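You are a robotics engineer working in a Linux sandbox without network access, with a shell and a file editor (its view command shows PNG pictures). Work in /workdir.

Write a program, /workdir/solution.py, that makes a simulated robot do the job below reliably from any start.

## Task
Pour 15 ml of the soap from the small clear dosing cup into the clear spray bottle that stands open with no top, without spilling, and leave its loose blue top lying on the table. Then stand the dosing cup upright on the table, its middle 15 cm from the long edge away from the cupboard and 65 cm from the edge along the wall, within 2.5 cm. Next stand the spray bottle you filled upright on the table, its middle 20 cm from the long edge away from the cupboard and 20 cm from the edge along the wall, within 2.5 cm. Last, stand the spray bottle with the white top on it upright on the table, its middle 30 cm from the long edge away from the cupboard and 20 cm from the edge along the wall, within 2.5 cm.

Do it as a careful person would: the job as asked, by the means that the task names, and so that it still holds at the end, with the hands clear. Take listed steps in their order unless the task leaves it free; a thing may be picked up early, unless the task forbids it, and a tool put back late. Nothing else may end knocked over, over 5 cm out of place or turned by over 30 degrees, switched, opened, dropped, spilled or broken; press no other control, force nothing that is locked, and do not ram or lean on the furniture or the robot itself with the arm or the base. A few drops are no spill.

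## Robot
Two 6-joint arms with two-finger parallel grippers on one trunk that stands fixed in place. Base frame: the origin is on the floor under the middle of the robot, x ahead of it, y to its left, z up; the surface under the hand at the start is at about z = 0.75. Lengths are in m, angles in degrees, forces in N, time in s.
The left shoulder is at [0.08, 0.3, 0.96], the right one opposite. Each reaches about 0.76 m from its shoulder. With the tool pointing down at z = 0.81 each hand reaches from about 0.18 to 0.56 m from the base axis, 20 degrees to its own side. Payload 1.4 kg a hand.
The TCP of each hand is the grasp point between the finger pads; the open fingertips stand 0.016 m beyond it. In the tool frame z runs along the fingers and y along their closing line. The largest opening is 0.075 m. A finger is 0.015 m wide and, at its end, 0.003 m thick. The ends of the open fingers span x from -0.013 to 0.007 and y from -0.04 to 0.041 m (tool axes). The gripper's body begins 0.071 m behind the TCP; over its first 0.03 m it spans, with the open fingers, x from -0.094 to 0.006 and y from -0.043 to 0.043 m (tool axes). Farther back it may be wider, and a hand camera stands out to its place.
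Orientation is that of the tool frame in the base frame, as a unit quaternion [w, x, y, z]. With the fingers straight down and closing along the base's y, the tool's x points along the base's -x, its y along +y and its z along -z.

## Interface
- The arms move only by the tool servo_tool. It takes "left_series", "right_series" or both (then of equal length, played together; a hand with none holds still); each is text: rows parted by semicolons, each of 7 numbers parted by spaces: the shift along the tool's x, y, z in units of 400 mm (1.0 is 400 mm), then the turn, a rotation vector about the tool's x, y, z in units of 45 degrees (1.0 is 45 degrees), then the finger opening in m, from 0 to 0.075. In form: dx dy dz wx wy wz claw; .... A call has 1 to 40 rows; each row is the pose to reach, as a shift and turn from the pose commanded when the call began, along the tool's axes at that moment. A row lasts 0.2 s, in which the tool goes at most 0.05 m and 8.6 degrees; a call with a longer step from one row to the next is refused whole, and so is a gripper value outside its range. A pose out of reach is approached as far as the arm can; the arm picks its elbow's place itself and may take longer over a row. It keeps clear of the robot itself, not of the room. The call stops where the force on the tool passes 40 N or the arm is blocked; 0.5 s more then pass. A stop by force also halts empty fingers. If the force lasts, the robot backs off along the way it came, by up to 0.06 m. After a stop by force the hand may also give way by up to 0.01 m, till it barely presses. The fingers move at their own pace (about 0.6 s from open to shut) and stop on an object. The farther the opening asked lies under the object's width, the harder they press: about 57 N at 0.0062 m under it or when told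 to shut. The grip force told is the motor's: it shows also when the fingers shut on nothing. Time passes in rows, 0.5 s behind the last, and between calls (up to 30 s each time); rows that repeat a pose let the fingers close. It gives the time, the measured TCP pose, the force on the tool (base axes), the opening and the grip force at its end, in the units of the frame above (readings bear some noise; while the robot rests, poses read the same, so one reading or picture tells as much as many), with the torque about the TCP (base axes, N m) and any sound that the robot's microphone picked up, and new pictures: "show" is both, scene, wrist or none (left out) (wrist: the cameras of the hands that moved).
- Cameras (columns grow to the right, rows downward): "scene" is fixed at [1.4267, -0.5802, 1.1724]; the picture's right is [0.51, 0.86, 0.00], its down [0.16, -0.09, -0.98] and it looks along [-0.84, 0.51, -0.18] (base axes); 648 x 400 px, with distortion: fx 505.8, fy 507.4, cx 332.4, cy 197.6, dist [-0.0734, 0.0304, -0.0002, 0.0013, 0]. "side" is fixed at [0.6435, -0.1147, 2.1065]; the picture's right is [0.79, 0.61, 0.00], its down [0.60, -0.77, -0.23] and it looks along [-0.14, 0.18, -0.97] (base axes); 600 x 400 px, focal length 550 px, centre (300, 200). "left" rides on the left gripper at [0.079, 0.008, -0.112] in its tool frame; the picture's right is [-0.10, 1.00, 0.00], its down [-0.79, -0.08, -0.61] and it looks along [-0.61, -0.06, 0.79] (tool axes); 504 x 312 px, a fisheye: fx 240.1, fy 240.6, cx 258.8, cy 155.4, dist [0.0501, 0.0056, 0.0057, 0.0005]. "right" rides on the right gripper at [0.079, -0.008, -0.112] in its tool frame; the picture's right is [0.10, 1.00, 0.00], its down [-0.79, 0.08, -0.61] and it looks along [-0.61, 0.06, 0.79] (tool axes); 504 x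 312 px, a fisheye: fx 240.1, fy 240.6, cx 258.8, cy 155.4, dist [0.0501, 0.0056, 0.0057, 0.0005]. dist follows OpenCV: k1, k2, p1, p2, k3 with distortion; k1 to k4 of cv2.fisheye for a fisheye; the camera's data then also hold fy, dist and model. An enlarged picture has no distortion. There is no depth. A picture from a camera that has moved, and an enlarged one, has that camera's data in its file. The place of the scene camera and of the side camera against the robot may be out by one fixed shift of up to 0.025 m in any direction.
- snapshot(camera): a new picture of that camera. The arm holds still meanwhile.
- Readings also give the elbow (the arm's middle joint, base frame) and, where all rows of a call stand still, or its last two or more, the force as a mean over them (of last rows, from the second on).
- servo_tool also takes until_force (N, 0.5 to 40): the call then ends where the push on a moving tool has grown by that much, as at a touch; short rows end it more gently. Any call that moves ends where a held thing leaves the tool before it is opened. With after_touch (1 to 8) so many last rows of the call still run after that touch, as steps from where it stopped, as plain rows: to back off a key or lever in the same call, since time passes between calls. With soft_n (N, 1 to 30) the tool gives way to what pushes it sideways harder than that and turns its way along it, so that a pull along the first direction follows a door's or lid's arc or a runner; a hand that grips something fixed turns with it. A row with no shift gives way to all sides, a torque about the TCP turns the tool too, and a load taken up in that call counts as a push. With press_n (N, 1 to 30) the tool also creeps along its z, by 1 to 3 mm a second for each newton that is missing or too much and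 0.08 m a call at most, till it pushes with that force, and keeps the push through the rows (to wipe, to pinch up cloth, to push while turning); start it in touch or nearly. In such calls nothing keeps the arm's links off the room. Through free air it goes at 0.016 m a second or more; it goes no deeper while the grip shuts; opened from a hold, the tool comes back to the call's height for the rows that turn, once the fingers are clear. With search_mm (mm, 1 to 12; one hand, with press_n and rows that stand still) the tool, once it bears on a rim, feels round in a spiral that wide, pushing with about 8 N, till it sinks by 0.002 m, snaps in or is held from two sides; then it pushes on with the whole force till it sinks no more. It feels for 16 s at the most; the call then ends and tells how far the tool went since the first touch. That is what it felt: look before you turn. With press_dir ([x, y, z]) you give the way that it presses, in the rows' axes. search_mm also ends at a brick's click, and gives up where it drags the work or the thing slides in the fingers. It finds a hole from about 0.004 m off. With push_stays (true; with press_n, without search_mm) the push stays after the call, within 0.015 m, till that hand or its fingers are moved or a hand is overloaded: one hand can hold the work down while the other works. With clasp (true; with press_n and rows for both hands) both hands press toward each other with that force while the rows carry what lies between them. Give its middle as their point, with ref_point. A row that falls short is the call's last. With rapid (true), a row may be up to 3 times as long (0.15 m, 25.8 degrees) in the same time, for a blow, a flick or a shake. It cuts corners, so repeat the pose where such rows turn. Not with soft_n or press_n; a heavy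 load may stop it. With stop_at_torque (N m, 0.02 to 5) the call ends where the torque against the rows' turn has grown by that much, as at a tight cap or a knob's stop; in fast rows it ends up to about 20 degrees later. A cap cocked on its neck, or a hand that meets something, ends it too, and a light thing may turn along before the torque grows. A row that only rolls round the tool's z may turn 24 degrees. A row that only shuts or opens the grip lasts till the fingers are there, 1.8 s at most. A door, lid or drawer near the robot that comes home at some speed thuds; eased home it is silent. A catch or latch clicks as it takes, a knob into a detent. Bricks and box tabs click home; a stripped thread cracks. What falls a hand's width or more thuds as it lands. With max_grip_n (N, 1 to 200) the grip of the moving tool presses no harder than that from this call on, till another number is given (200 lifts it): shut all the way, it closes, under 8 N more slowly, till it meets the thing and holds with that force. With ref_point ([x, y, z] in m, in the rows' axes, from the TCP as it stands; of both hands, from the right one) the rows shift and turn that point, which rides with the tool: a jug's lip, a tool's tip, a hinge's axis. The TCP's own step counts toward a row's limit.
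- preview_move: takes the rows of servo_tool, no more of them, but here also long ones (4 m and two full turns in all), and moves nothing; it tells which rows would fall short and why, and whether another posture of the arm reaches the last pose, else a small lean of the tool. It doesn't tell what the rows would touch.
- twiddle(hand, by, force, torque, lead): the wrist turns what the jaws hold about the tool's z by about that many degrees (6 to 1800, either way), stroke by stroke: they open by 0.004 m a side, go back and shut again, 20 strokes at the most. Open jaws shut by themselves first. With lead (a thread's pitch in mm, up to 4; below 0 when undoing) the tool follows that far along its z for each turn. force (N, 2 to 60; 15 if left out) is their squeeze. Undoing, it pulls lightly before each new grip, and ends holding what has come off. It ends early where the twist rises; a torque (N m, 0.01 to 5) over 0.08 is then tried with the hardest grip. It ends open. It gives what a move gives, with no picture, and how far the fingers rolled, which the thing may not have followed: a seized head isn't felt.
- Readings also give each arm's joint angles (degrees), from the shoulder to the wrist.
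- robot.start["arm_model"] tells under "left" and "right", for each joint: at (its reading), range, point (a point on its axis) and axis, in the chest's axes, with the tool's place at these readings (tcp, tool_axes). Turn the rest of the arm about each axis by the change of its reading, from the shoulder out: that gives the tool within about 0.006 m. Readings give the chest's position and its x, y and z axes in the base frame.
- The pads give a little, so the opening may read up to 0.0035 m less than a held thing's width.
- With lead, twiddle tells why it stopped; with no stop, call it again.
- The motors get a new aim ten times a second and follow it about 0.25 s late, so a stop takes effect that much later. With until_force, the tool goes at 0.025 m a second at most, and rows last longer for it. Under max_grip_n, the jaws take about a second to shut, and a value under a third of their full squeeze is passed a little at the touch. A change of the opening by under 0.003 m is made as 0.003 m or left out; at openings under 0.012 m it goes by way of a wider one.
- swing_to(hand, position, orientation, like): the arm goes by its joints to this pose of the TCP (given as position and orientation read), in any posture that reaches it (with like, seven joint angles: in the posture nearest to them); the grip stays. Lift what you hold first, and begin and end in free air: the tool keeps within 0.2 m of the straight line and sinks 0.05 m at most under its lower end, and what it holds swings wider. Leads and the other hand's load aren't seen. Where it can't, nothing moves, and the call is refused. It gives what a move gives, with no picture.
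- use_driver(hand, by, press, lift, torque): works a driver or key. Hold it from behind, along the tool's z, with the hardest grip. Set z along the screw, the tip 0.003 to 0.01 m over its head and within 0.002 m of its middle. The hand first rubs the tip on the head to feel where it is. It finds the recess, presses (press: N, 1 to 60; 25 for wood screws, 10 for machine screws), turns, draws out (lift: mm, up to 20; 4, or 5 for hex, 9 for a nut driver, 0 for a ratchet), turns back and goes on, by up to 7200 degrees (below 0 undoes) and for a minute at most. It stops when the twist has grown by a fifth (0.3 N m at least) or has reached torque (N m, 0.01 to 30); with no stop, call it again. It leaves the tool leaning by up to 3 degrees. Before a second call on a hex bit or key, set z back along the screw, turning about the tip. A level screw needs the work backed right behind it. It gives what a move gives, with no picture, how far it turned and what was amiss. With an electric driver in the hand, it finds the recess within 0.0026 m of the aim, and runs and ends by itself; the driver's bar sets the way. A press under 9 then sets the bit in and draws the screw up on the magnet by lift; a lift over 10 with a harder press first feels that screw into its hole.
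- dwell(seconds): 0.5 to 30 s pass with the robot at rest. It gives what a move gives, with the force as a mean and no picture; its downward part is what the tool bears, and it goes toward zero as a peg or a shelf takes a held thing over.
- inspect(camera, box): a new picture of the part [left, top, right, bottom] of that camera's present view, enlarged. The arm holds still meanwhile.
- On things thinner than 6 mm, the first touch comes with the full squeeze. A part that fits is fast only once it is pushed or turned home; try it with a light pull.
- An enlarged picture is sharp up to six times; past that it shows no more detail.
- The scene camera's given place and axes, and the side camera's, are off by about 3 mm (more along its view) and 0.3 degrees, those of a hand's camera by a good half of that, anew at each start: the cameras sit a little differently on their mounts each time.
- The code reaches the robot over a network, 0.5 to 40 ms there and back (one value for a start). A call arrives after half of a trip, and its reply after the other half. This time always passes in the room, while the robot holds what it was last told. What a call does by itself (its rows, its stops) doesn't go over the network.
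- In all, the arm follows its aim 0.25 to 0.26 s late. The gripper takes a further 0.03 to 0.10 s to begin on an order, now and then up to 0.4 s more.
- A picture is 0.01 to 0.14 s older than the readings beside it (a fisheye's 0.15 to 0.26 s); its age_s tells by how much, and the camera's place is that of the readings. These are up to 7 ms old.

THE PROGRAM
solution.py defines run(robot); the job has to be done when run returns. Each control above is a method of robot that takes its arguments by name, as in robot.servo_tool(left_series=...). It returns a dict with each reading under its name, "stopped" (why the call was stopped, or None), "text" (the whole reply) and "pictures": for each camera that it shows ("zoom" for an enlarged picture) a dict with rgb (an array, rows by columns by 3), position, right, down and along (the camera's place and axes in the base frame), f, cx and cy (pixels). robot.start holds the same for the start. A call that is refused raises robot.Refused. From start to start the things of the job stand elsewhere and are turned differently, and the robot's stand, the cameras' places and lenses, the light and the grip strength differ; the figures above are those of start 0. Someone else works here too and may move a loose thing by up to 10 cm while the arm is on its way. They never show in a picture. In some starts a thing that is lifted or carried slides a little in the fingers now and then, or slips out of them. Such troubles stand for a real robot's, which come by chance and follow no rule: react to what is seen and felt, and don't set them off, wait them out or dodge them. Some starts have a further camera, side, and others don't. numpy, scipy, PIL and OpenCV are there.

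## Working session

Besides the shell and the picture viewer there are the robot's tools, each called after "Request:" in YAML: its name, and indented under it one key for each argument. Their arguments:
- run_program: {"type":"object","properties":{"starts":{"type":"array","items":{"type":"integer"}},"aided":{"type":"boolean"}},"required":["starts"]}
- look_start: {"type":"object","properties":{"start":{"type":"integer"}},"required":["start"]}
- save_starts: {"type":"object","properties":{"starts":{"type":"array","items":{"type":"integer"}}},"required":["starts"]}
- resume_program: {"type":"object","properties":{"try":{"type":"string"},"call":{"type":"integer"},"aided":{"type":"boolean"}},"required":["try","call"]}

Start 0 reads:
time: 0.0
left_position: [0.3966, 0.2987, 0.8853]
left_orientation: [0.0, 0.003, 1.0, -0.004]
left_force: [-0.9, 0.7, 0.7]
left_ft_torque: [-0.03, 0.0, 0.05]
left_gripper_width: 0.075
left_finger_force: 0.0
left_joint angles: [0.0, 26.7, 0.0, 93.2, 60.1, 89.5, -0.4]
left_elbow: [0.1979, 0.3, 1.1961]
right_position: [0.3966, -0.3006, 0.8846]
right_orientation: [0.0, 0.0, 1.0, 0.004]
right_force: [-0.3, -0.7, -0.7]
right_ft_torque: [0.03, -0.01, -0.01]
right_gripper_width: 0.075
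right_finger_force: 0.0
right_joint angles: [-0.3, 26.7, 0.0, 93.4, 59.9, 89.6, -0.3]
right_elbow: [0.1991, -0.301, 1.1962]
chest position: [0.0, 0.0001, 0.96]
chest axes: [[1.0, 0.0, 0.0], [0.0, 1.0, 0.0], [0.0, 0.0, 1.0]]
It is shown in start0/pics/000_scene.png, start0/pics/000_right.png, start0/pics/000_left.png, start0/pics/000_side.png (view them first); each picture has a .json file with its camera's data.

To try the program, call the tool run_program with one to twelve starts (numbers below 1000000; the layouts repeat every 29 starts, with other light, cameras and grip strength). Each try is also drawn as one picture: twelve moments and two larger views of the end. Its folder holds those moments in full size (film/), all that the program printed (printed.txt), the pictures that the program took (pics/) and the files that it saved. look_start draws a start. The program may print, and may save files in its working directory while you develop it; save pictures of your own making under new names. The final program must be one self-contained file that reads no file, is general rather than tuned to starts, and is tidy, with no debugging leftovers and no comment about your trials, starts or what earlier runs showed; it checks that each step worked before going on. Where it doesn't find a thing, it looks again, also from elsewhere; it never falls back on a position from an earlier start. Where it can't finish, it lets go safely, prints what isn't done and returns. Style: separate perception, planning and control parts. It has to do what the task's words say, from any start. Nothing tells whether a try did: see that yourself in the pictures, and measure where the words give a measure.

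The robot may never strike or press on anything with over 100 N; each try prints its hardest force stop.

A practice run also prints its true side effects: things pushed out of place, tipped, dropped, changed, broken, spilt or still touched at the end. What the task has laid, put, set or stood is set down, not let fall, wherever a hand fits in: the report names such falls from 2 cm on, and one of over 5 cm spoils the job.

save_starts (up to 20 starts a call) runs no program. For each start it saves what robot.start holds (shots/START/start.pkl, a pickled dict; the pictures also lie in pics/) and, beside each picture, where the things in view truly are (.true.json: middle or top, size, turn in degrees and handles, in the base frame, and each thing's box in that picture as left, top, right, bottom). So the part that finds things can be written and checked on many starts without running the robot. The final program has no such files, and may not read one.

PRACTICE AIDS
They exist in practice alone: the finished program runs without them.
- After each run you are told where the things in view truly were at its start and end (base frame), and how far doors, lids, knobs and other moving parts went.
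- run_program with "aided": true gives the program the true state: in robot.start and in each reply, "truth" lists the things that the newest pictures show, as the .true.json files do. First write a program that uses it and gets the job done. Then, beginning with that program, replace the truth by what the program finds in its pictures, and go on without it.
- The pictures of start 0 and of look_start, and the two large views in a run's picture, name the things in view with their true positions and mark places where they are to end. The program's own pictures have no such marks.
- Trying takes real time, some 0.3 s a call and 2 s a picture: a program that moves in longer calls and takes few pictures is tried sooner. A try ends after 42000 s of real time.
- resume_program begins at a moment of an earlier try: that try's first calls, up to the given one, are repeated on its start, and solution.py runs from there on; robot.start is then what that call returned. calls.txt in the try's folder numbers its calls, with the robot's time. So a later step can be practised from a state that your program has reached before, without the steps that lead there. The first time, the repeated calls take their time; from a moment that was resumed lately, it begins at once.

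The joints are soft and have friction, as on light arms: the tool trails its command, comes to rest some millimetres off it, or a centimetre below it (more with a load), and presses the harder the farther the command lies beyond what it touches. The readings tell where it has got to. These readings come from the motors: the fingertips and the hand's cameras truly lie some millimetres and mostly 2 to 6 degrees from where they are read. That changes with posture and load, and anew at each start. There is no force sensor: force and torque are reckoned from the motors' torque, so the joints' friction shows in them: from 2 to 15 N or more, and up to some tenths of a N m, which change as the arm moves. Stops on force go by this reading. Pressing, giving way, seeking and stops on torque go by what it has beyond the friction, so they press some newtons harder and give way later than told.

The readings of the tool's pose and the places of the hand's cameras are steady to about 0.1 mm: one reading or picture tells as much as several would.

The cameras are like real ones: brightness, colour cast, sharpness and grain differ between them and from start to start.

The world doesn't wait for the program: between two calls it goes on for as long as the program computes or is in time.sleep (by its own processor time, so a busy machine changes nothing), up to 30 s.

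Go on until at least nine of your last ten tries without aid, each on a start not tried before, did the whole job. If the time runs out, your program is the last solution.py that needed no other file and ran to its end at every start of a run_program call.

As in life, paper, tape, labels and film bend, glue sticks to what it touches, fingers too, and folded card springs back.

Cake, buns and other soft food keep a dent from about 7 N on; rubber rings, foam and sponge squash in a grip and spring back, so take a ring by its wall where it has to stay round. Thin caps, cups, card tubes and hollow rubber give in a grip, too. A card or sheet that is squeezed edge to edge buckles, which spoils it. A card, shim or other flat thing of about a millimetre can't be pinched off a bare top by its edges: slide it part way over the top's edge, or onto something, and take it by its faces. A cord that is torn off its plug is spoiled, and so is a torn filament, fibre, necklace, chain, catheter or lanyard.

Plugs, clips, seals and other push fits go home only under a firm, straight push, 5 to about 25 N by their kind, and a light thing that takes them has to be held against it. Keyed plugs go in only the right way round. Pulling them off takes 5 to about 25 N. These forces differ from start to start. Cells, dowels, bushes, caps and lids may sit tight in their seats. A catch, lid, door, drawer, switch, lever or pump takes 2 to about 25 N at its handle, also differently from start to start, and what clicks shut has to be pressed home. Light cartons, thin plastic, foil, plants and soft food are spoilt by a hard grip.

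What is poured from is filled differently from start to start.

```bash
cd /workdir && ls -laR . | head -50 && cat start0/pics/*.json; nproc; free -g; python3 -c "import cv2, scipy, numpy; print(cv2.__version__, scipy.__version__, numpy.__version__)"; pip list 2>/dev/null
```

```text
.:
total 16
drwxr-xr-x  4 agent agent 4096 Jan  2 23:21 .
drwxr-xr-x 22 root  root  4096 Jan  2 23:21 ..
drwxr-xr-x  2 agent agent 4096 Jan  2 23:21 pics
drwxr-xr-x  3 agent agent 4096 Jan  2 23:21 start0

./pics:
total 8
drwxr-xr-x 2 agent agent 4096 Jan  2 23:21 .
drwxr-xr-x 4 agent agent 4096 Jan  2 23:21 ..

./start0:
total 12
drwxr-xr-x 3 agent agent 4096 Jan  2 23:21 .
drwxr-xr-x 4 agent agent 4096 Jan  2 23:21 ..
drwxr-xr-x 2 agent agent 4096 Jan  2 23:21 pics

./start0/pics:
total 1096
drwxr-xr-x 2 agent agent   4096 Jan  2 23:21 .
drwxr-xr-x 3 agent agent   4096 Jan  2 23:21 ..
-rw-r--r-- 1 agent agent    275 Jan  1  1970 000_left.json
-rw-r--r-- 1 agent agent 187569 Jan  1  1970 000_left.png
-rw-r--r-- 1 agent agent    272 Jan  1  1970 000_right.json
-rw-r--r-- 1 agent agent 177719 Jan  1  1970 000_right.png
-rw-r--r-- 1 agent agent    276 Jan  1  1970 000_scene.json
-rw-r--r-- 1 agent agent 373122 Jan  1  1970 000_scene.png
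-rw-r--r-- 1 agent agent    197 Jan  1  1970 000_side.json
-rw-r--r-- 1 agent agent 349134 Jan  1  1970 000_side.png
{"position": [0.3167, 0.3072, 0.9973], "right": [0.1033, 0.9946, -0.0092], "down": [0.7878, -0.0762, 0.6113], "along": [0.6073, -0.0704, -0.7914], "f": 240.1, "cx": 258.8, "cy": 155.4, "fy": 240.6, "dist": [0.0501, 0.0056, 0.0057, 0.0005], "model": "fisheye", "age_s": 0.195}{"position": [0.3187, -0.3088, 0.9964], "right": [-0.0989, 0.995, 0.0074], "down": [0.7877, 0.0737, 0.6117], "along": [0.6082, 0.0663, -0.791], "f": 240.1, "cx": 258.8, "cy": 155.4, "fy": 240.6, "dist": [0.0501, 0.0056, 0.0057, 0.0005], "model": "fisheye", "age_s": 0.203}{"position": [1.4267, -0.5802, 1.1724], "right": [0.5138, 0.8579, 0.0], "down": [0.1584, -0.0948, -0.9828], "along": [-0.8432, 0.505, -0.1846], "f": 505.8, "cx": 332.4, "cy": 197.6, "fy": 507.4, "dist": [-0.0734, 0.0304, -0.0002, 0.0013, 0], "model": "radial", "age_s": 0.112}{"position": [0.6435, -0.1147, 2.1065], "right": [0.7896, 0.6136, 0.0], "down": [0.5968, -0.7681, -0.232], "along": [-0.1423, 0.1832, -0.9727], "f": 549.5, "cx": 300.0, "cy": 200.0, "age_s": 0.077}2
               total        used        free      shared  buff/cache   available
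Mem:               3           0           3           0           0           3
Swap:              0           0           0
4.12.0 1.16.1 2.3.5
```

View /workdir/start0/pics/000_scene.png

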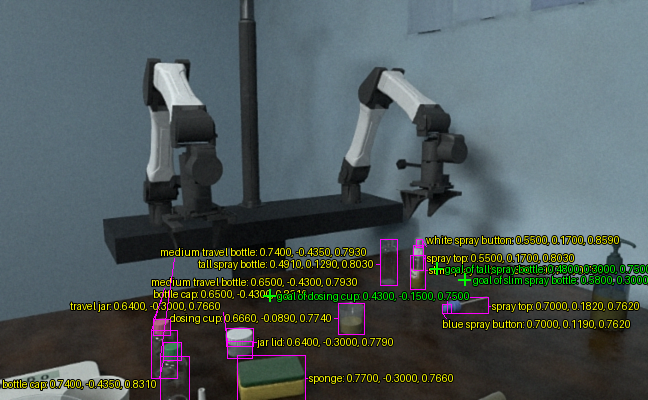

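View /workdir/start0/pics/000_side.png

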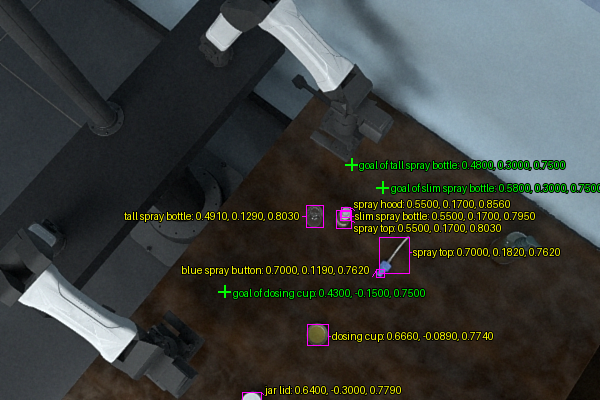

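View /workdir/start0/pics/000_left.png

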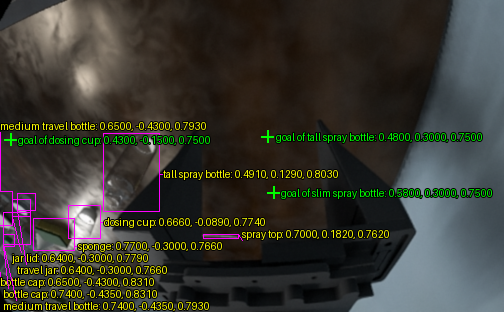

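View /workdir/start0/pics/000_right.png

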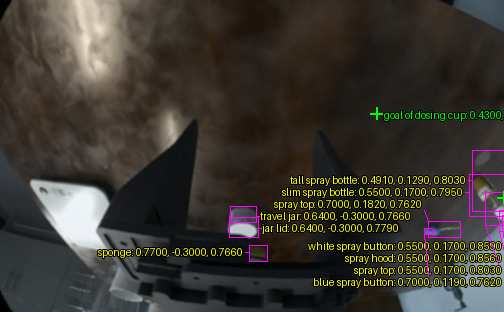

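Request:
save_starts:
  starts: [0,1,2,3,4,5,6,7,8,9,10,11,12,13,14,15,16,17,18,19]

```text
shots/0: start.pkl, pics/000_scene.true.json, pics/000_right.true.json, pics/000_left.true.json, pics/000_side.true.json
shots/1: start.pkl, pics/000_scene.true.json, pics/000_right.true.json, pics/000_left.true.json, pics/000_side.true.json
shots/2: start.pkl, pics/000_scene.true.json, pics/000_right.true.json, pics/000_left.true.json, pics/000_side.true.json
shots/3: start.pkl, pics/000_scene.true.json, pics/000_right.true.json, pics/000_left.true.json, pics/000_side.true.json
shots/4: start.pkl, pics/000_scene.true.json, pics/000_right.true.json, pics/000_left.true.json, pics/000_side.true.json
shots/5: start.pkl, pics/000_scene.true.json, pics/000_right.true.json, pics/000_left.true.json, pics/000_side.true.json
shots/6: start.pkl, pics/000_scene.true.json, pics/000_right.true.json, pics/000_left.true.json, pics/000_side.true.json
shots/7: start.pkl, pics/000_scene.true.json, pics/000_right.true.json, pics/000_left.true.json, pics/000_side.true.json
shots/8: start.pkl, pics/000_scene.true.json, pics/000_right.true.json, pics/000_left.true.json, pics/000_side.true.json
shots/9: start.pkl, pics/000_scene.true.json, pics/000_right.true.json, pics/000_left.true.json, pics/000_side.true.json
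shots/10: start.pkl, pics/000_scene.true.json, pics/000_right.true.json, pics/000_left.true.json, pics/000_side.true.json
shots/11: start.pkl, pics/000_scene.true.json, pics/000_right.true.json, pics/000_left.true.json, pics/000_side.true.json
shots/12: start.pkl, pics/000_scene.true.json, pics/000_right.true.json, pics/000_left.true.json, pics/000_side.true.json
shots/13: start.pkl, pics/000_scene.true.json, pics/000_right.true.json, pics/000_left.true.json, pics/000_side.true.json
shots/14: start.pkl, pics/000_scene.true.json, pics/000_right.true.json, pics/000_left.true.json, pics/000_side.true.json
shots/15: start.pkl, pics/000_scene.true.json, pics/000_right.true.json, pics/000_left.true.json, pics/000_side.true.json
shots/16: start.pkl, pics/000_scene.true.json, pics/000_right.true.json, pics/000_left.true.json, pics/000_side.true.json
shots/17: start.pkl, pics/000_scene.true.json, pics/000_right.true.json, pics/000_left.true.json, pics/000_side.true.json
shots/18: start.pkl, pics/000_scene.true.json, pics/000_right.true.json, pics/000_left.true.json, pics/000_side.true.json
shots/19: start.pkl, pics/000_scene.true.json, pics/000_right.true.json, pics/000_left.true.json, pics/000_side.true.json
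```

```bash
cd /workdir && ls shots shots/0 shots/0/* && cat shots/0/pics/*scene.true.json
```

```text
shots/0/start.pkl

shots:
0
1
10
11
12
13
14
15
16
17
18
19
2
3
4
5
6
7
8
9

shots/0:
pics
start.pkl

shots/0/pics:
000_left.json
000_left.png
000_left.true.json
000_right.json
000_right.png
000_right.true.json
000_scene.json
000_scene.png
000_scene.true.json
000_side.json
000_side.png
000_side.true.json
{"time_s": 0.0, "things": [{"name": "dosing cup", "centre": [0.666, -0.089, 0.774], "size": [0.049, 0.049, 0.048], "yaw": 141.0, "tilt": 0, "foot_top_z": [0.75, 0.798], "box": [338, 303, 364, 334]}, {"name": "tall spray bottle", "centre": [0.491, 0.129, 0.803], "size": [0.04, 0.04, 0.106], "yaw": 5.0, "tilt": 0, "foot_top_z": [0.75, 0.855], "box": [380, 239, 397, 285]}, {"name": "table top", "top": [0.75, -0.125, 0.75], "size": [0.89, 1.21], "yaw": 0.0}, {"name": "slim spray bottle", "centre": [0.55, 0.17, 0.795], "size": [0.033, 0.033, 0.09], "yaw": 0.0, "tilt": 0, "foot_top_z": [0.75, 0.84], "box": [410, 255, 425, 289]}, {"name": "white spray button", "centre": [0.55, 0.17, 0.859], "handles": [[0.55, 0.17, 0.864]], "moves": "slides", "axis": [0.0, 0.0, -1.0], "now": -0.0, "shut_open": [0.0, 0.005], "box": [416, 239, 422, 247]}, {"name": "spray hood", "centre": [0.55, 0.17, 0.856], "size": [0.021, 0.021, 0.024], "yaw": 0.0, "tilt": 0, "foot_top_z": [0.844, 0.867]}, {"name": "spray top", "centre": [0.55, 0.17, 0.803], "size": [0.024, 0.024, 0.093], "yaw": 0.0, "tilt": 0, "foot_top_z": [0.756, 0.85], "box": [413, 245, 423, 270]}, {"name": "jar lid", "centre": [0.64, -0.3, 0.779], "size": [0.045, 0.044, 0.012], "yaw": 0.0, "tilt": 0, "foot_top_z": [0.773, 0.785], "box": [226, 328, 253, 346]}, {"name": "travel jar", "centre": [0.64, -0.3, 0.766], "size": [0.043, 0.043, 0.032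], "yaw": 0.0, "tilt": 0, "foot_top_z": [0.75, 0.782], "box": [227, 341, 252, 358]}, {"name": "bottle cap", "centre": [0.65, -0.43, 0.831], "size": [0.024, 0.024, 0.016], "yaw": -85.0, "tilt": 0, "foot_top_z": [0.823, 0.839], "box": [153, 319, 170, 335]}, {"name": "medium travel bottle", "centre": [0.65, -0.43, 0.793], "size": [0.036, 0.036, 0.086], "yaw": -85.0, "tilt": 0, "foot_top_z": [0.75, 0.836], "box": [151, 330, 177, 378]}, {"name": "spray top", "centre": [0.7, 0.182, 0.762], "size": [0.024, 0.024, 0.108], "yaw": 0.0, "tilt": 90, "foot_top_z": [0.75, 0.774], "box": [447, 297, 488, 313]}, {"name": "bottle cap", "centre": [0.74, -0.435, 0.831], "size": [0.024, 0.024, 0.016], "yaw": -95.0, "tilt": 0, "foot_top_z": [0.823, 0.839], "box": [163, 342, 181, 360]}, {"name": "blue spray button", "centre": [0.7, 0.119, 0.762], "handles": [[0.7, 0.114, 0.762]], "moves": "slides", "axis": [0.0, 1.0, 0.0], "now": -0.0, "shut_open": [0.0, 0.005], "box": [442, 304, 451, 313]}, {"name": "medium travel bottle", "centre": [0.74, -0.435, 0.793], "size": [0.036, 0.036, 0.086], "yaw": -95.0, "tilt": 0, "foot_top_z": [0.75, 0.836], "box": [160, 356, 189, 408]}, {"name": "sponge", "centre": [0.77, -0.3, 0.766], "corners": [[0.753, -0.249, 0.753], [0.729, -0.336, 0.753], [0.787, -0.351, 0.753], [0.811, -0.264, 0.779]], "top_z": 0.782, "box": [237, 355, 305, 403]}]}
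```

Request:
save_starts:
  starts: [20,21,22,23,24,25,26,27,28,29,30,31,32,33,34,35,36,37,38,39]

```text
shots/20: start.pkl, pics/000_scene.true.json, pics/000_right.true.json, pics/000_left.true.json, pics/000_side.true.json
shots/21: start.pkl, pics/000_scene.true.json, pics/000_right.true.json, pics/000_left.true.json, pics/000_side.true.json
shots/22: start.pkl, pics/000_scene.true.json, pics/000_right.true.json, pics/000_left.true.json, pics/000_side.true.json
shots/23: start.pkl, pics/000_scene.true.json, pics/000_right.true.json, pics/000_left.true.json, pics/000_side.true.json
shots/24: start.pkl, pics/000_scene.true.json, pics/000_right.true.json, pics/000_left.true.json, pics/000_side.true.json
shots/25: start.pkl, pics/000_scene.true.json, pics/000_right.true.json, pics/000_left.true.json, pics/000_side.true.json
shots/26: start.pkl, pics/000_scene.true.json, pics/000_right.true.json, pics/000_left.true.json, pics/000_side.true.json
shots/27: start.pkl, pics/000_scene.true.json, pics/000_right.true.json, pics/000_left.true.json, pics/000_side.true.json
shots/28: start.pkl, pics/000_scene.true.json, pics/000_right.true.json, pics/000_left.true.json, pics/000_side.true.json
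shots/29: start.pkl, pics/000_scene.true.json, pics/000_right.true.json, pics/000_left.true.json, pics/000_side.true.json
shots/30: start.pkl, pics/000_scene.true.json, pics/000_right.true.json, pics/000_left.true.json, pics/000_side.true.json
shots/31: start.pkl, pics/000_scene.true.json, pics/000_right.true.json, pics/000_left.true.json, pics/000_side.true.json
shots/32: start.pkl, pics/000_scene.true.json, pics/000_right.true.json, pics/000_left.true.json, pics/000_side.true.json
shots/33: start.pkl, pics/000_scene.true.json, pics/000_right.true.json, pics/000_left.true.json, pics/000_side.true.json
shots/34: start.pkl, pics/000_scene.true.json, pics/000_right.true.json, pics/000_left.true.json, pics/000_side.true.json
shots/35: start.pkl, pics/000_scene.true.json, pics/000_right.true.json, pics/000_left.true.json, pics/000_side.true.json
shots/36: start.pkl, pics/000_scene.true.json, pics/000_right.true.json, pics/000_left.true.json, pics/000_side.true.json
shots/37: start.pkl, pics/000_scene.true.json, pics/000_right.true.json, pics/000_left.true.json, pics/000_side.true.json
shots/38: start.pkl, pics/000_scene.true.json, pics/000_right.true.json, pics/000_left.true.json, pics/000_side.true.json
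shots/39: start.pkl, pics/000_scene.true.json, pics/000_right.true.json, pics/000_left.true.json, pics/000_side.true.json
```

```bash
cd /workdir && python3 -c "
import pickle, numpy as np
s=pickle.load(open('shots/0/start.pkl','rb'))
for k,v in s.items():
    if k=='pictures':
        for c,p in v.items(): print(c,{a:(b if a!='rgb' else b.shape) for a,b in p.items()})
    else: print(k,v)
"
python3 - <<'E'
import json,glob,pickle
for i in range(20):
    T={}
    for f in glob.glob(f'/workdir/shots/{i}/pics/*.true.json'):
        for t in json.load(open(f))['things']:
            T[(t['name'],tuple(t.get('centre',t.get('top'))))]=t
    print('---',i)
    for (n,c),t in sorted(T.items()):
        if n in('dosing cup','tall spray bottle','slim spray bottle','table top','blue spray button') : print('  ',n,c,t.get('size'),t.get('yaw'))
    print('  ', sorted(set(n for n,c in T)))
E
```

```text
stopped None
text time: 0.0
left_position: [0.3966, 0.2987, 0.8853]
left_orientation: [0.0, 0.003, 1.0, -0.004]
left_force: [-0.9, 0.7, 0.7]
left_ft_torque: [-0.03, 0.0, 0.05]
left_gripper_width: 0.075
left_finger_force: 0.0
left_joint angles: [0.0, 26.7, 0.0, 93.2, 60.1, 89.5, -0.4]
left_elbow: [0.1979, 0.3, 1.1961]
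right_position: [0.3966, -0.3006, 0.8846]
right_orientation: [0.0, 0.0, 1.0, 0.004]
right_force: [-0.3, -0.7, -0.7]
right_ft_torque: [0.03, -0.01, -0.01]
right_gripper_width: 0.075
right_finger_force: 0.0
right_joint angles: [-0.3, 26.7, 0.0, 93.4, 59.9, 89.6, -0.3]
right_elbow: [0.1991, -0.301, 1.1962]
chest position: [0.0, 0.0001, 0.96]
chest axes: [[1.0, 0.0, 0.0], [0.0, 1.0, 0.0], [0.0, 0.0, 1.0]]
time 0.0
left_position [0.3966, 0.2987, 0.8853]
left_orientation [0.0, 0.003, 1.0, -0.004]
left_force [-0.9, 0.7, 0.7]
left_ft_torque [-0.03, 0.0, 0.05]
left_gripper_width 0.075
left_finger_force 0.0
left_joint angles [0.0, 26.7, 0.0, 93.2, 60.1, 89.5, -0.4]
left_elbow [0.1979, 0.3, 1.1961]
right_position [0.3966, -0.3006, 0.8846]
right_orientation [0.0, 0.0, 1.0, 0.004]
right_force [-0.3, -0.7, -0.7]
right_ft_torque [0.03, -0.01, -0.01]
right_gripper_width 0.075
right_finger_force 0.0
right_joint angles [-0.3, 26.7, 0.0, 93.4, 59.9, 89.6, -0.3]
right_elbow [0.1991, -0.301, 1.1962]
chest position [0.0, 0.0001, 0.96]
chest axes [[1.0, 0.0, 0.0], [0.0, 1.0, 0.0], [0.0, 0.0, 1.0]]
scene {'position': array([ 1.4267, -0.5802,  1.1724]), 'right': array([0.5138, 0.8579, 0.    ]), 'down': array([ 0.1584, -0.0948, -0.9828]), 'along': array([-0.8432,  0.505 , -0.1846]), 'f': 505.8, 'cx': 332.4, 'cy': 197.6, 'fy': 507.4, 'dist': array([-0.0734,  0.0304, -0.0002,  0.0013,  0.    ]), 'model': 'radial', 'age_s': 0.112, 'rgb': (400, 648, 3)}
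right {'position': array([ 0.3187, -0.3088,  0.9964]), 'right': array([-0.0989,  0.995 ,  0.0074]), 'down': array([0.7877, 0.0737, 0.6117]), 'along': array([ 0.6082,  0.0663, -0.791 ]), 'f': 240.1, 'cx': 258.8, 'cy': 155.4, 'fy': 240.6, 'dist': array([0.0501, 0.0056, 0.0057, 0.0005]), 'model': 'fisheye', 'age_s': 0.203, 'rgb': (312, 504, 3)}
left {'position': array([0.3167, 0.3072, 0.9973]), 'right': array([ 0.1033,  0.9946, -0.0092]), 'down': array([ 0.7878, -0.0762,  0.6113]), 'along': array([ 0.6073, -0.0704, -0.7914]), 'f': 240.1, 'cx': 258.8, 'cy': 155.4, 'fy': 240.6, 'dist': array([0.0501, 0.0056, 0.0057, 0.0005]), 'model': 'fisheye', 'age_s': 0.195, 'rgb': (312, 504, 3)}
side {'position': array([ 0.6435, -0.1147,  2.1065]), 'right': array([0.7896, 0.6136, 0.    ]), 'down': array([ 0.5968, -0.7681, -0.232 ]), 'along': array([-0.1423,  0.1832, -0.9727]), 'f': 549.5, 'cx': 300.0, 'cy': 200.0, 'age_s': 0.077, 'rgb': (400, 600, 3)}
arm_model {'left': {'at': [0.01, 26.67, 0.0, 93.23, 60.15, 89.49, -0.36], 'range': [[-148.0, 173.0], [-88.0, 118.0], [0.0, 0.0], [2.0, 175.0], [-88.0, 88.0], [2.0, 178.0], [-118.0, 118.0]], 'point': [[0.06, 0.3, -0.0409], [0.08, 0.3, 0.0], [0.08, 0.3, 0.0], [0.1985, 0.2999, 0.2359], [0.4408, 0.2999, 0.1658], [0.4802, 0.2999, 0.0918], [0.4407, 0.2996, 0.0565]], 'axis': [[0.0, 0.0, -1.0], [0.0002, 1.0, 0.0], [0.0, 0.0, 0.0], [0.0002, 1.0, 0.0], [0.0002, 1.0, 0.0], [1.0, -0.0002, -0.0008], [0.0008, 0.0088, 1.0]], 'slides': [False, False, False, False, False, False, False], 'tcp': [0.3966, 0.2987, -0.0745], 'tool_axes': [[-1.0, 0.0066, 0.0007], [0.0066, 0.9999, -0.0088], [-0.0008, -0.0088, -1.0]]}, 'right': {'at': [-0.26, 26.7, 0.0, 93.41, 59.91, 89.57, -0.31], 'range': [[-148.0, 173.0], [-88.0, 118.0], [0.0, 0.0], [2.0, 175.0], [-88.0, 88.0], [2.0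, 178.0], [-118.0, 118.0]], 'point': [[0.06, -0.3, -0.0409], [0.08, -0.3001, 0.0], [0.08, -0.3001, 0.0], [0.1986, -0.3006, 0.2359], [0.4406, -0.3017, 0.1649], [0.4801, -0.3019, 0.0909], [0.4406, -0.3015, 0.0556]], 'axis': [[0.0, 0.0, 1.0], [0.0046, 1.0, 0.0], [0.0, 0.0, 0.0], [0.0046, 1.0, 0.0], [0.0046, 1.0, 0.0], [-1.0, 0.0046, 0.0003], [-0.0002, 0.0075, -1.0]], 'slides': [False, False, False, False, False, False, False], 'tcp': [0.3966, -0.3005, -0.0754], 'tool_axes': [[-1.0, -0.0008, 0.0002], [-0.0008, 1.0, 0.0075], [-0.0002, 0.0075, -1.0]]}}
--- 0
   blue spray button (0.7, 0.119, 0.762) None None
   dosing cup (0.666, -0.089, 0.774) [0.049, 0.049, 0.048] 141.0
   slim spray bottle (0.55, 0.17, 0.795) [0.033, 0.033, 0.09] 0.0
   table top (0.75, -0.125, 0.75) [0.89, 1.21] 0.0
   tall spray bottle (0.491, 0.129, 0.803) [0.04, 0.04, 0.106] 5.0
   ['blue spray button', 'bottle cap', 'dosing cup', 'jar lid', 'medium travel bottle', 'slim spray bottle', 'sponge', 'spray hood', 'spray top', 'table top', 'tall spray bottle', 'travel jar', 'white spray button']
--- 1
   blue spray button (0.7, 0.069, 0.762) None None
   dosing cup (0.554, -0.041, 0.774) [0.049, 0.049, 0.048] -36.0
   slim spray bottle (0.55, 0.12, 0.795) [0.033, 0.033, 0.09] 0.0
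   table top (0.75, -0.175, 0.75) [0.89, 1.21] 0.0
   tall spray bottle (0.392, 0.096, 0.803) [0.04, 0.04, 0.106] 92.0
   ['blue spray button', 'bottle cap', 'dosing cup', 'jar lid', 'medium travel bottle', 'slim spray bottle', 'sponge', 'spray hood', 'spray top', 'table top', 'tall spray bottle', 'travel jar', 'white spray button']
--- 2
   blue spray button (0.75, 0.119, 0.762) None None
   dosing cup (0.593, -0.046, 0.774) [0.049, 0.049, 0.048] 85.0
   slim spray bottle (0.6, 0.17, 0.795) [0.033, 0.033, 0.09] 0.0
   table top (0.8, -0.125, 0.75) [0.89, 1.21] 0.0
   tall spray bottle (0.582, 0.026, 0.803) [0.04, 0.04, 0.106] 96.0
   ['blue spray button', 'bottle cap', 'dosing cup', 'jar lid', 'medium travel bottle', 'slim spray bottle', 'sponge', 'spray hood', 'spray top', 'table top', 'tall spray bottle', 'travel jar', 'white spray button']
--- 3
   blue spray button (0.65, 0.069, 0.762) None None
   dosing cup (0.575, -0.212, 0.774) [0.049, 0.049, 0.048] -147.0
   slim spray bottle (0.5, 0.12, 0.795) [0.033, 0.033, 0.09] 0.0
   table top (0.7, -0.175, 0.75) [0.89, 1.21] 0.0
   tall spray bottle (0.453, 0.02, 0.803) [0.04, 0.04, 0.106] -23.0
   ['blue spray button', 'bottle cap', 'dosing cup', 'jar lid', 'medium travel bottle', 'slim spray bottle', 'sponge', 'spray hood', 'spray top', 'table top', 'tall spray bottle', 'travel jar', 'white spray button']
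--- 4
   blue spray button (0.75, 0.119, 0.762) None None
   dosing cup (0.576, -0.175, 0.774) [0.049, 0.049, 0.048] 179.0
   slim spray bottle (0.6, 0.17, 0.795) [0.033, 0.033, 0.09] 0.0
   table top (0.8, -0.125, 0.75) [0.89, 1.21] 0.0
   tall spray bottle (0.453, 0.04, 0.803) [0.04, 0.04, 0.106] 60.0
   ['blue spray button', 'bottle cap', 'dosing cup', 'jar lid', 'medium travel bottle', 'slim spray bottle', 'sponge', 'spray hood', 'spray top', 'table top', 'tall spray bottle', 'travel jar', 'white spray button']
--- 5
   blue spray button (0.7, 0.069, 0.762) None None
   dosing cup (0.603, -0.117, 0.774) [0.049, 0.049, 0.048] -65.0
   slim spray bottle (0.55, 0.12, 0.795) [0.033, 0.033, 0.09] 0.0
   table top (0.75, -0.175, 0.75) [0.89, 1.21] 0.0
   tall spray bottle (0.568, 0.057, 0.803) [0.04, 0.04, 0.106] -78.0
   ['blue spray button', 'bottle cap', 'dosing cup', 'jar lid', 'medium travel bottle', 'slim spray bottle', 'sponge', 'spray hood', 'spray top', 'table top', 'tall spray bottle', 'travel jar', 'white spray button']
--- 6
   blue spray button (0.7, 0.119, 0.762) None None
   dosing cup (0.685, -0.054, 0.774) [0.049, 0.049, 0.048] -163.0
   slim spray bottle (0.55, 0.17, 0.795) [0.033, 0.033, 0.09] 0.0
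   table top (0.75, -0.125, 0.75) [0.89, 1.21] 0.0
   tall spray bottle (0.551, 0.025, 0.803) [0.04, 0.04, 0.106] 46.0
   ['blue spray button', 'bottle cap', 'dosing cup', 'jar lid', 'medium travel bottle', 'slim spray bottle', 'sponge', 'spray hood', 'spray top', 'table top', 'tall spray bottle', 'travel jar', 'white spray button']
--- 7
   blue spray button (0.7, 0.069, 0.762) None None
   dosing cup (0.64, -0.181, 0.774) [0.049, 0.049, 0.048] -25.0
   slim spray bottle (0.55, 0.12, 0.795) [0.033, 0.033, 0.09] 0.0
   table top (0.75, -0.175, 0.75) [0.89, 1.21] 0.0
   tall spray bottle (0.432, 0.128, 0.803) [0.04, 0.04, 0.106] 8.0
   ['blue spray button', 'bottle cap', 'dosing cup', 'jar lid', 'medium travel bottle', 'slim spray bottle', 'sponge', 'spray hood', 'spray top', 'table top', 'tall spray bottle', 'travel jar', 'white spray button']
--- 8
   blue spray button (0.75, 0.119, 0.762) None None
   dosing cup (0.637, 0.004, 0.774) [0.049, 0.049, 0.048] 71.0
   slim spray bottle (0.6, 0.17, 0.795) [0.033, 0.033, 0.09] 0.0
   table top (0.8, -0.125, 0.75) [0.89, 1.21] 0.0
   tall spray bottle (0.426, 0.039, 0.803) [0.04, 0.04, 0.106] 163.0
   ['blue spray button', 'bottle cap', 'dosing cup', 'jar lid', 'medium travel bottle', 'slim spray bottle', 'sponge', 'spray hood', 'spray top', 'table top', 'tall spray bottle', 'travel jar', 'white spray button']
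--- 9
   blue spray button (0.7, 0.069, 0.762) None None
   dosing cup (0.686, -0.122, 0.774) [0.049, 0.049, 0.048] 6.0
   slim spray bottle (0.55, 0.12, 0.795) [0.033, 0.033, 0.09] 0.0
   table top (0.75, -0.175, 0.75) [0.89, 1.21] 0.0
   tall spray bottle (0.579, -0.065, 0.803) [0.04, 0.04, 0.106] -20.0
   ['blue spray button', 'bottle cap', 'dosing cup', 'jar lid', 'medium travel bottle', 'slim spray bottle', 'sponge', 'spray hood', 'spray top', 'table top', 'tall spray bottle', 'travel jar', 'white spray button']
--- 10
   blue spray button (0.7, 0.069, 0.762) None None
   dosing cup (0.594, -0.061, 0.774) [0.049, 0.049, 0.048] 76.0
   slim spray bottle (0.55, 0.12, 0.795) [0.033, 0.033, 0.09] 0.0
   table top (0.75, -0.175, 0.75) [0.89, 1.21] 0.0
   tall spray bottle (0.551, 0.007, 0.803) [0.04, 0.04, 0.106] 0.0
   ['blue spray button', 'bottle cap', 'dosing cup', 'jar lid', 'medium travel bottle', 'slim spray bottle', 'sponge', 'spray hood', 'spray top', 'table top', 'tall spray bottle', 'travel jar', 'white spray button']
--- 11
   blue spray button (0.7, 0.119, 0.762) None None
   dosing cup (0.605, -0.063, 0.774) [0.049, 0.049, 0.048] -10.0
   slim spray bottle (0.55, 0.17, 0.795) [0.033, 0.033, 0.09] 0.0
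   table top (0.75, -0.125, 0.75) [0.89, 1.21] 0.0
   tall spray bottle (0.449, 0.071, 0.803) [0.04, 0.04, 0.106] -1.0
   ['blue spray button', 'bottle cap', 'dosing cup', 'jar lid', 'medium travel bottle', 'slim spray bottle', 'sponge', 'spray hood', 'spray top', 'table top', 'tall spray bottle', 'travel jar', 'white spray button']
--- 12
   blue spray button (0.7, 0.069, 0.762) None None
   dosing cup (0.619, -0.033, 0.774) [0.049, 0.049, 0.048] 177.0
   slim spray bottle (0.55, 0.12, 0.795) [0.033, 0.033, 0.09] 0.0
   table top (0.75, -0.175, 0.75) [0.89, 1.21] 0.0
   tall spray bottle (0.483, -0.034, 0.803) [0.04, 0.04, 0.106] -42.0
   ['blue spray button', 'bottle cap', 'dosing cup', 'jar lid', 'medium travel bottle', 'slim spray bottle', 'sponge', 'spray hood', 'spray top', 'table top', 'tall spray bottle', 'travel jar', 'white spray button']
--- 13
   blue spray button (0.75, 0.069, 0.762) None None
   dosing cup (0.705, -0.179, 0.774) [0.049, 0.049, 0.048] -110.0
   slim spray bottle (0.6, 0.12, 0.795) [0.033, 0.033, 0.09] 0.0
   table top (0.8, -0.175, 0.75) [0.89, 1.21] 0.0
   tall spray bottle (0.501, -0.102, 0.803) [0.04, 0.04, 0.106] 56.0
   ['blue spray button', 'bottle cap', 'dosing cup', 'jar lid', 'medium travel bottle', 'slim spray bottle', 'sponge', 'spray hood', 'spray top', 'table top', 'tall spray bottle', 'travel jar', 'white spray button']
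--- 14
   blue spray button (0.7, 0.069, 0.762) None None
   dosing cup (0.648, -0.154, 0.774) [0.049, 0.049, 0.048] -131.0
   slim spray bottle (0.55, 0.12, 0.795) [0.033, 0.033, 0.09] 0.0
   table top (0.75, -0.175, 0.75) [0.89, 1.21] 0.0
   tall spray bottle (0.573, -0.052, 0.803) [0.04, 0.04, 0.106] -13.0
   ['blue spray button', 'bottle cap', 'dosing cup', 'jar lid', 'medium travel bottle', 'slim spray bottle', 'sponge', 'spray hood', 'spray top', 'table top', 'tall spray bottle', 'travel jar', 'white spray button']
--- 15
   blue spray button (0.7, 0.069, 0.762) None None
   dosing cup (0.498, -0.065, 0.774) [0.049, 0.049, 0.048] -98.0
   slim spray bottle (0.55, 0.12, 0.795) [0.033, 0.033, 0.09] 0.0
   table top (0.75, -0.175, 0.75) [0.89, 1.21] 0.0
   tall spray bottle (0.386, -0.097, 0.803) [0.04, 0.04, 0.106] -148.0
   ['blue spray button', 'bottle cap', 'dosing cup', 'jar lid', 'medium travel bottle', 'slim spray bottle', 'sponge', 'spray hood', 'spray top', 'table top', 'tall spray bottle', 'travel jar', 'white spray button']
--- 16
   blue spray button (0.75, 0.069, 0.762) None None
   dosing cup (0.661, -0.155, 0.774) [0.049, 0.049, 0.048] 55.0
   slim spray bottle (0.6, 0.12, 0.795) [0.033, 0.033, 0.09] 0.0
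   table top (0.8, -0.175, 0.75) [0.89, 1.21] 0.0
   tall spray bottle (0.448, -0.041, 0.803) [0.04, 0.04, 0.106] 139.0
   ['blue spray button', 'bottle cap', 'dosing cup', 'jar lid', 'medium travel bottle', 'slim spray bottle', 'sponge', 'spray hood', 'spray top', 'table top', 'tall spray bottle', 'travel jar', 'white spray button']
--- 17
   blue spray button (0.7, 0.069, 0.762) None None
   dosing cup (0.645, -0.124, 0.774) [0.049, 0.049, 0.048] 93.0
   slim spray bottle (0.55, 0.12, 0.795) [0.033, 0.033, 0.09] 0.0
   table top (0.75, -0.175, 0.75) [0.89, 1.21] 0.0
   tall spray bottle (0.593, -0.005, 0.803) [0.04, 0.04, 0.106] 4.0
   ['blue spray button', 'bottle cap', 'dosing cup', 'jar lid', 'medium travel bottle', 'slim spray bottle', 'sponge', 'spray hood', 'spray top', 'table top', 'tall spray bottle', 'travel jar', 'white spray button']
--- 18
   blue spray button (0.7, 0.069, 0.762) None None
   dosing cup (0.548, -0.244, 0.774) [0.049, 0.049, 0.048] 78.0
   slim spray bottle (0.55, 0.12, 0.795) [0.033, 0.033, 0.09] 0.0
   table top (0.75, -0.175, 0.75) [0.89, 1.21] 0.0
   tall spray bottle (0.491, 0.106, 0.803) [0.04, 0.04, 0.106] -173.0
   ['blue spray button', 'bottle cap', 'dosing cup', 'jar lid', 'medium travel bottle', 'slim spray bottle', 'sponge', 'spray hood', 'spray top', 'table top', 'tall spray bottle', 'travel jar', 'white spray button']
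--- 19
   blue spray button (0.75, 0.069, 0.762) None None
   dosing cup (0.539, -0.107, 0.774) [0.049, 0.049, 0.048] -19.0
   slim spray bottle (0.6, 0.12, 0.795) [0.033, 0.033, 0.09] 0.0
   table top (0.8, -0.175, 0.75) [0.89, 1.21] 0.0
   tall spray bottle (0.447, -0.042, 0.803) [0.04, 0.04, 0.106] -23.0
   ['blue spray button', 'bottle cap', 'dosing cup', 'jar lid', 'medium travel bottle', 'slim spray bottle', 'sponge', 'spray hood', 'spray top', 'table top', 'tall spray bottle', 'travel jar', 'white spray button']
```

```bash
cd /workdir && python3 - <<'E'
import json,glob,pickle
import numpy as np
np.set_printoptions(precision=3,suppress=True,linewidth=200)
for i in range(40):
    T={}
    for f in glob.glob(f'/workdir/shots/{i}/pics/*.true.json'):
        for t in json.load(open(f))['things']:
            T[t['name']]=t
    s=pickle.load(open(f'shots/{i}/start.pkl','rb'))
    P=s['pictures']
    print(i,'tab',T['table top']['top'][:2],T['table top']['yaw'],'cup',T['dosing cup']['centre'][:2],'tall',T['tall spray bottle']['centre'][:2],'slim',T['slim spray bottle']['centre'][:2],'scene',P['scene']['position'],P['scene']['f'],P['scene']['rgb'].shape,'side',P['side']['position'] if 'side' in P else None, P['left']['f'],s['left_position'])
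E
```

```text
0 tab [0.75, -0.125] 0.0 cup [0.666, -0.089] tall [0.491, 0.129] slim [0.55, 0.17] scene [ 1.427 -0.58   1.172] 505.8 (400, 648, 3) side [ 0.643 -0.115  2.107] 240.1 [0.3966, 0.2987, 0.8853]
1 tab [0.75, -0.175] 0.0 cup [0.554, -0.041] tall [0.392, 0.096] slim [0.55, 0.12] scene [ 1.139 -0.112  1.137] 466.3 (400, 648, 3) side [0.264 0.035 1.777] 240.1 [0.3975, 0.2992, 0.8844]
2 tab [0.8, -0.125] 0.0 cup [0.593, -0.046] tall [0.582, 0.026] slim [0.6, 0.17] scene [ 1.187 -0.313  1.123] 502.2 (400, 648, 3) side [ 0.149 -0.156  2.095] 240.1 [0.3971, 0.2972, 0.885]
3 tab [0.7, -0.175] 0.0 cup [0.575, -0.212] tall [0.453, 0.02] slim [0.5, 0.12] scene [ 0.932 -0.487  1.247] 405.4 (400, 648, 3) side [0.345 0.103 1.751] 240.1 [0.3967, 0.3005, 0.8847]
4 tab [0.8, -0.125] 0.0 cup [0.576, -0.175] tall [0.453, 0.04] slim [0.6, 0.17] scene [ 1.195 -0.185  1.201] 480.0 (400, 648, 3) side [ 0.537 -0.214  1.78 ] 240.1 [0.3973, 0.3031, 0.8857]
5 tab [0.75, -0.175] 0.0 cup [0.603, -0.117] tall [0.568, 0.057] slim [0.55, 0.12] scene [ 1.218 -0.702  1.341] 505.8 (400, 648, 3) side [ 0.154 -0.005  1.696] 240.1 [0.398, 0.3007, 0.8852]
6 tab [0.75, -0.125] 0.0 cup [0.685, -0.054] tall [0.551, 0.025] slim [0.55, 0.17] scene [1.206 0.014 1.282] 443.1 (400, 648, 3) side [ 0.618 -0.006  1.766] 240.1 [0.398, 0.3006, 0.8858]
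7 tab [0.75, -0.175] 0.0 cup [0.64, -0.181] tall [0.432, 0.128] slim [0.55, 0.12] scene [ 0.856 -0.572  1.277] 393.6 (400, 648, 3) side [0.27  0.065 1.741] 240.1 [0.3971, 0.3005, 0.8853]
8 tab [0.8, -0.125] 0.0 cup [0.637, 0.004] tall [0.426, 0.039] slim [0.6, 0.17] scene [1.16  0.196 1.307] 451.2 (400, 648, 3) side [ 0.446 -0.416  2.09 ] 240.1 [0.398, 0.301, 0.8855]
9 tab [0.75, -0.175] 0.0 cup [0.686, -0.122] tall [0.579, -0.065] slim [0.55, 0.12] scene [1.222 0.067 1.16 ] 433.4 (400, 648, 3) side [ 0.371 -0.172  1.737] 240.1 [0.3983, 0.3033, 0.8848]
10 tab [0.75, -0.175] 0.0 cup [0.594, -0.061] tall [0.551, 0.007] slim [0.55, 0.12] scene [1.116 0.188 1.256] 470.4 (400, 648, 3) side [ 0.406 -0.307  1.687] 240.1 [0.3961, 0.3, 0.8849]
11 tab [0.75, -0.125] 0.0 cup [0.605, -0.063] tall [0.449, 0.071] slim [0.55, 0.17] scene [ 1.151 -0.076  1.315] 465.2 (400, 648, 3) side [ 0.328 -0.432  2.059] 240.1 [0.3977, 0.2969, 0.8914]
12 tab [0.75, -0.175] 0.0 cup [0.619, -0.033] tall [0.483, -0.034] slim [0.55, 0.12] scene [1.113 0.178 1.282] 448.5 (400, 648, 3) side [ 0.298 -0.116  1.726] 240.1 [0.3959, 0.2991, 0.8868]
13 tab [0.8, -0.175] 0.0 cup [0.705, -0.179] tall [0.501, -0.102] slim [0.6, 0.12] scene [ 0.876 -0.596  1.289] 414.4 (400, 648, 3) side [ 0.38  -0.197  1.723] 240.1 [0.3973, 0.2969, 0.8856]
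14 tab [0.75, -0.175] 0.0 cup [0.648, -0.154] tall [0.573, -0.052] slim [0.55, 0.12] scene [ 0.986 -0.535  1.118] 417.7 (400, 648, 3) side [ 0.372 -0.179  1.727] 240.1 [0.3975, 0.2997, 0.8855]
15 tab [0.75, -0.175] 0.0 cup [0.498, -0.065] tall [0.386, -0.097] slim [0.55, 0.12] scene [1.098 0.113 1.267] 465.1 (400, 648, 3) side [0.19  0.07  1.767] 240.1 [0.3974, 0.3003, 0.8861]
16 tab [0.8, -0.175] 0.0 cup [0.661, -0.155] tall [0.448, -0.041] slim [0.6, 0.12] scene [ 1.162 -0.284  1.109] 425.6 (400, 648, 3) side [ 0.476 -0.074  1.764] 240.1 [0.3977, 0.2977, 0.8849]
17 tab [0.75, -0.175] 0.0 cup [0.645, -0.124] tall [0.593, -0.005] slim [0.55, 0.12] scene [ 0.827 -0.599  1.252] 437.3 (400, 648, 3) side [ 0.349 -0.194  1.711] 240.1 [0.3977, 0.2996, 0.885]
18 tab [0.75, -0.175] 0.0 cup [0.548, -0.244] tall [0.491, 0.106] slim [0.55, 0.12] scene [ 0.958 -0.471  1.27 ] 411.9 (400, 648, 3) side [ 0.492 -0.284  1.709] 240.1 [0.3974, 0.3006, 0.886]
19 tab [0.8, -0.175] 0.0 cup [0.539, -0.107] tall [0.447, -0.042] slim [0.6, 0.12] scene [ 1.088 -0.278  1.31 ] 499.0 (400, 648, 3) side [0.089 0.007 2.089] 240.1 [0.397, 0.2972, 0.886]
20 tab [0.85, -0.175] 0.0 cup [0.702, -0.106] tall [0.435, 0.0] slim [0.65, 0.12] scene [ 0.831 -0.687  1.123] 459.5 (400, 648, 3) side [ 0.315 -0.032  1.774] 240.1 [0.3976, 0.3031, 0.8891]
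21 tab [0.7, -0.175] 0.0 cup [0.372, -0.091] tall [0.537, 0.057] slim [0.5, 0.12] scene [1.077 0.023 1.248] 505.8 (400, 648, 3) side [ 0.156 -0.028  1.744] 240.1 [0.398, 0.3012, 0.8848]
22 tab [0.8, -0.175] 0.0 cup [0.712, -0.206] tall [0.648, -0.015] slim [0.6, 0.12] scene [ 1.064 -0.524  1.123] 405.1 (400, 648, 3) side [ 0.347 -0.001  2.104] 240.1 [0.3971, 0.3033, 0.8848]
23 tab [0.75, -0.125] 0.0 cup [0.589, -0.204] tall [0.52, 0.064] slim [0.55, 0.17] scene [ 1.169 -0.086  1.272] 465.5 (400, 648, 3) side [ 0.551 -0.065  1.777] 240.1 [0.3942, 0.2999, 0.89]
24 tab [0.85, -0.175] 0.0 cup [0.529, -0.115] tall [0.426, -0.014] slim [0.65, 0.12] scene [ 1.123 -0.41   1.121] 505.8 (400, 648, 3) side [ 0.423 -0.449  2.068] 240.1 [0.3991, 0.299, 0.8856]
25 tab [0.75, -0.175] 0.0 cup [0.49, -0.15] tall [0.42, 0.032] slim [0.55, 0.12] scene [ 1.133 -0.167  1.115] 487.9 (400, 648, 3) side [ 0.356 -0.188  1.753] 240.1 [0.3959, 0.3025, 0.8875]
26 tab [0.8, -0.175] 0.0 cup [0.675, -0.224] tall [0.606, -0.039] slim [0.6, 0.12] scene [ 0.919 -0.612  1.205] 399.4 (400, 648, 3) side [ 0.273 -0.035  1.736] 240.1 [0.3978, 0.2994, 0.8848]
27 tab [0.75, -0.175] 0.0 cup [0.641, -0.117] tall [0.55, -0.022] slim [0.55, 0.12] scene [ 1.089 -0.336  1.22 ] 424.0 (400, 648, 3) side [ 0.527 -0.28   1.688] 240.1 [0.3972, 0.2974, 0.8844]
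28 tab [0.7, -0.175] 0.0 cup [0.481, -0.274] tall [0.459, -0.08] slim [0.5, 0.12] scene [ 1.006 -0.367  1.269] 442.0 (400, 648, 3) side [ 0.153 -0.026  1.76 ] 240.1 [0.3969, 0.301, 0.8849]
29 tab [0.75, -0.125] 0.0 cup [0.666, -0.089] tall [0.491, 0.129] slim [0.55, 0.17] scene [ 0.999 -0.508  1.265] 450.0 (400, 648, 3) side [ 0.67  -0.036  1.748] 240.1 [0.3961, 0.3023, 0.8845]
30 tab [0.75, -0.175] 0.0 cup [0.554, -0.041] tall [0.392, 0.096] slim [0.55, 0.12] scene [ 1.049 -0.366  1.155] 478.8 (400, 648, 3) side [0.15  0.056 1.75 ] 240.1 [0.3976, 0.3029, 0.8846]
31 tab [0.8, -0.125] 0.0 cup [0.593, -0.046] tall [0.582, 0.026] slim [0.6, 0.17] scene [ 1.172 -0.247  1.277] 505.8 (400, 648, 3) side [ 0.434 -0.123  1.79 ] 240.1 [0.3972, 0.2999, 0.885]
32 tab [0.7, -0.175] 0.0 cup [0.575, -0.212] tall [0.453, 0.02] slim [0.5, 0.12] scene [ 0.91  -0.532  1.2  ] 405.0 (400, 648, 3) side [0.126 0.118 1.701] 240.1 [0.3968, 0.2969, 0.8853]
33 tab [0.8, -0.125] 0.0 cup [0.576, -0.175] tall [0.453, 0.04] slim [0.6, 0.17] scene [ 1.175 -0.016  1.324] 497.2 (400, 648, 3) side [ 0.15  -0.087  2.134] 240.1 [0.3973, 0.301, 0.8848]
34 tab [0.75, -0.175] 0.0 cup [0.603, -0.117] tall [0.568, 0.057] slim [0.55, 0.12] scene [ 1.027 -0.45   1.139] 439.1 (400, 648, 3) side [ 0.194 -0.013  1.711] 240.1 [0.3978, 0.2992, 0.8855]
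35 tab [0.75, -0.125] 0.0 cup [0.685, -0.054] tall [0.551, 0.025] slim [0.55, 0.17] scene [ 1.423 -0.544  1.305] 505.8 (400, 648, 3) side [ 0.642 -0.185  1.738] 240.1 [0.3977, 0.3008, 0.8846]
36 tab [0.75, -0.175] 0.0 cup [0.64, -0.181] tall [0.432, 0.128] slim [0.55, 0.12] scene [ 1.033 -0.42   1.214] 400.9 (400, 648, 3) side [0.193 0.053 1.72 ] 240.1 [0.3969, 0.2993, 0.8843]
37 tab [0.8, -0.125] 0.0 cup [0.637, 0.004] tall [0.426, 0.039] slim [0.6, 0.17] scene [ 1.014 -0.564  1.12 ] 505.8 (400, 648, 3) side [ 0.234 -0.267  1.749] 240.1 [0.3982, 0.3009, 0.8851]
38 tab [0.75, -0.175] 0.0 cup [0.686, -0.122] tall [0.579, -0.065] slim [0.55, 0.12] scene [ 1.438 -0.525  1.211] 505.8 (400, 648, 3) side [ 0.389 -0.047  1.756] 240.1 [0.3978, 0.3013, 0.8852]
39 tab [0.75, -0.175] 0.0 cup [0.594, -0.061] tall [0.551, 0.007] slim [0.55, 0.12] scene [1.161 0.13  1.145] 450.4 (400, 648, 3) side [0.146 0.08  1.693] 240.1 [0.3961, 0.3001, 0.8847]
```

```bash
cd /workdir && mkdir -p dev && python3 - <<'E'
import pickle,cv2,numpy as np
for cam in ['scene','side','left','right']:
    ims=[]
    for i in range(12):
        s=pickle.load(open(f'shots/{i}/start.pkl','rb'))
        im=s['pictures'][cam]['rgb'][:,:,::-1].copy()
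        cv2.putText(im,str(i),(5,20),0,0.7,(0,255,255),2)
        ims.append(im)
    cv2.imwrite(f'dev/m_{cam}.png',np.vstack([np.hstack(ims[k*3:k*3+3]) for k in range(4)]))
E
```

```text
(no output)
```

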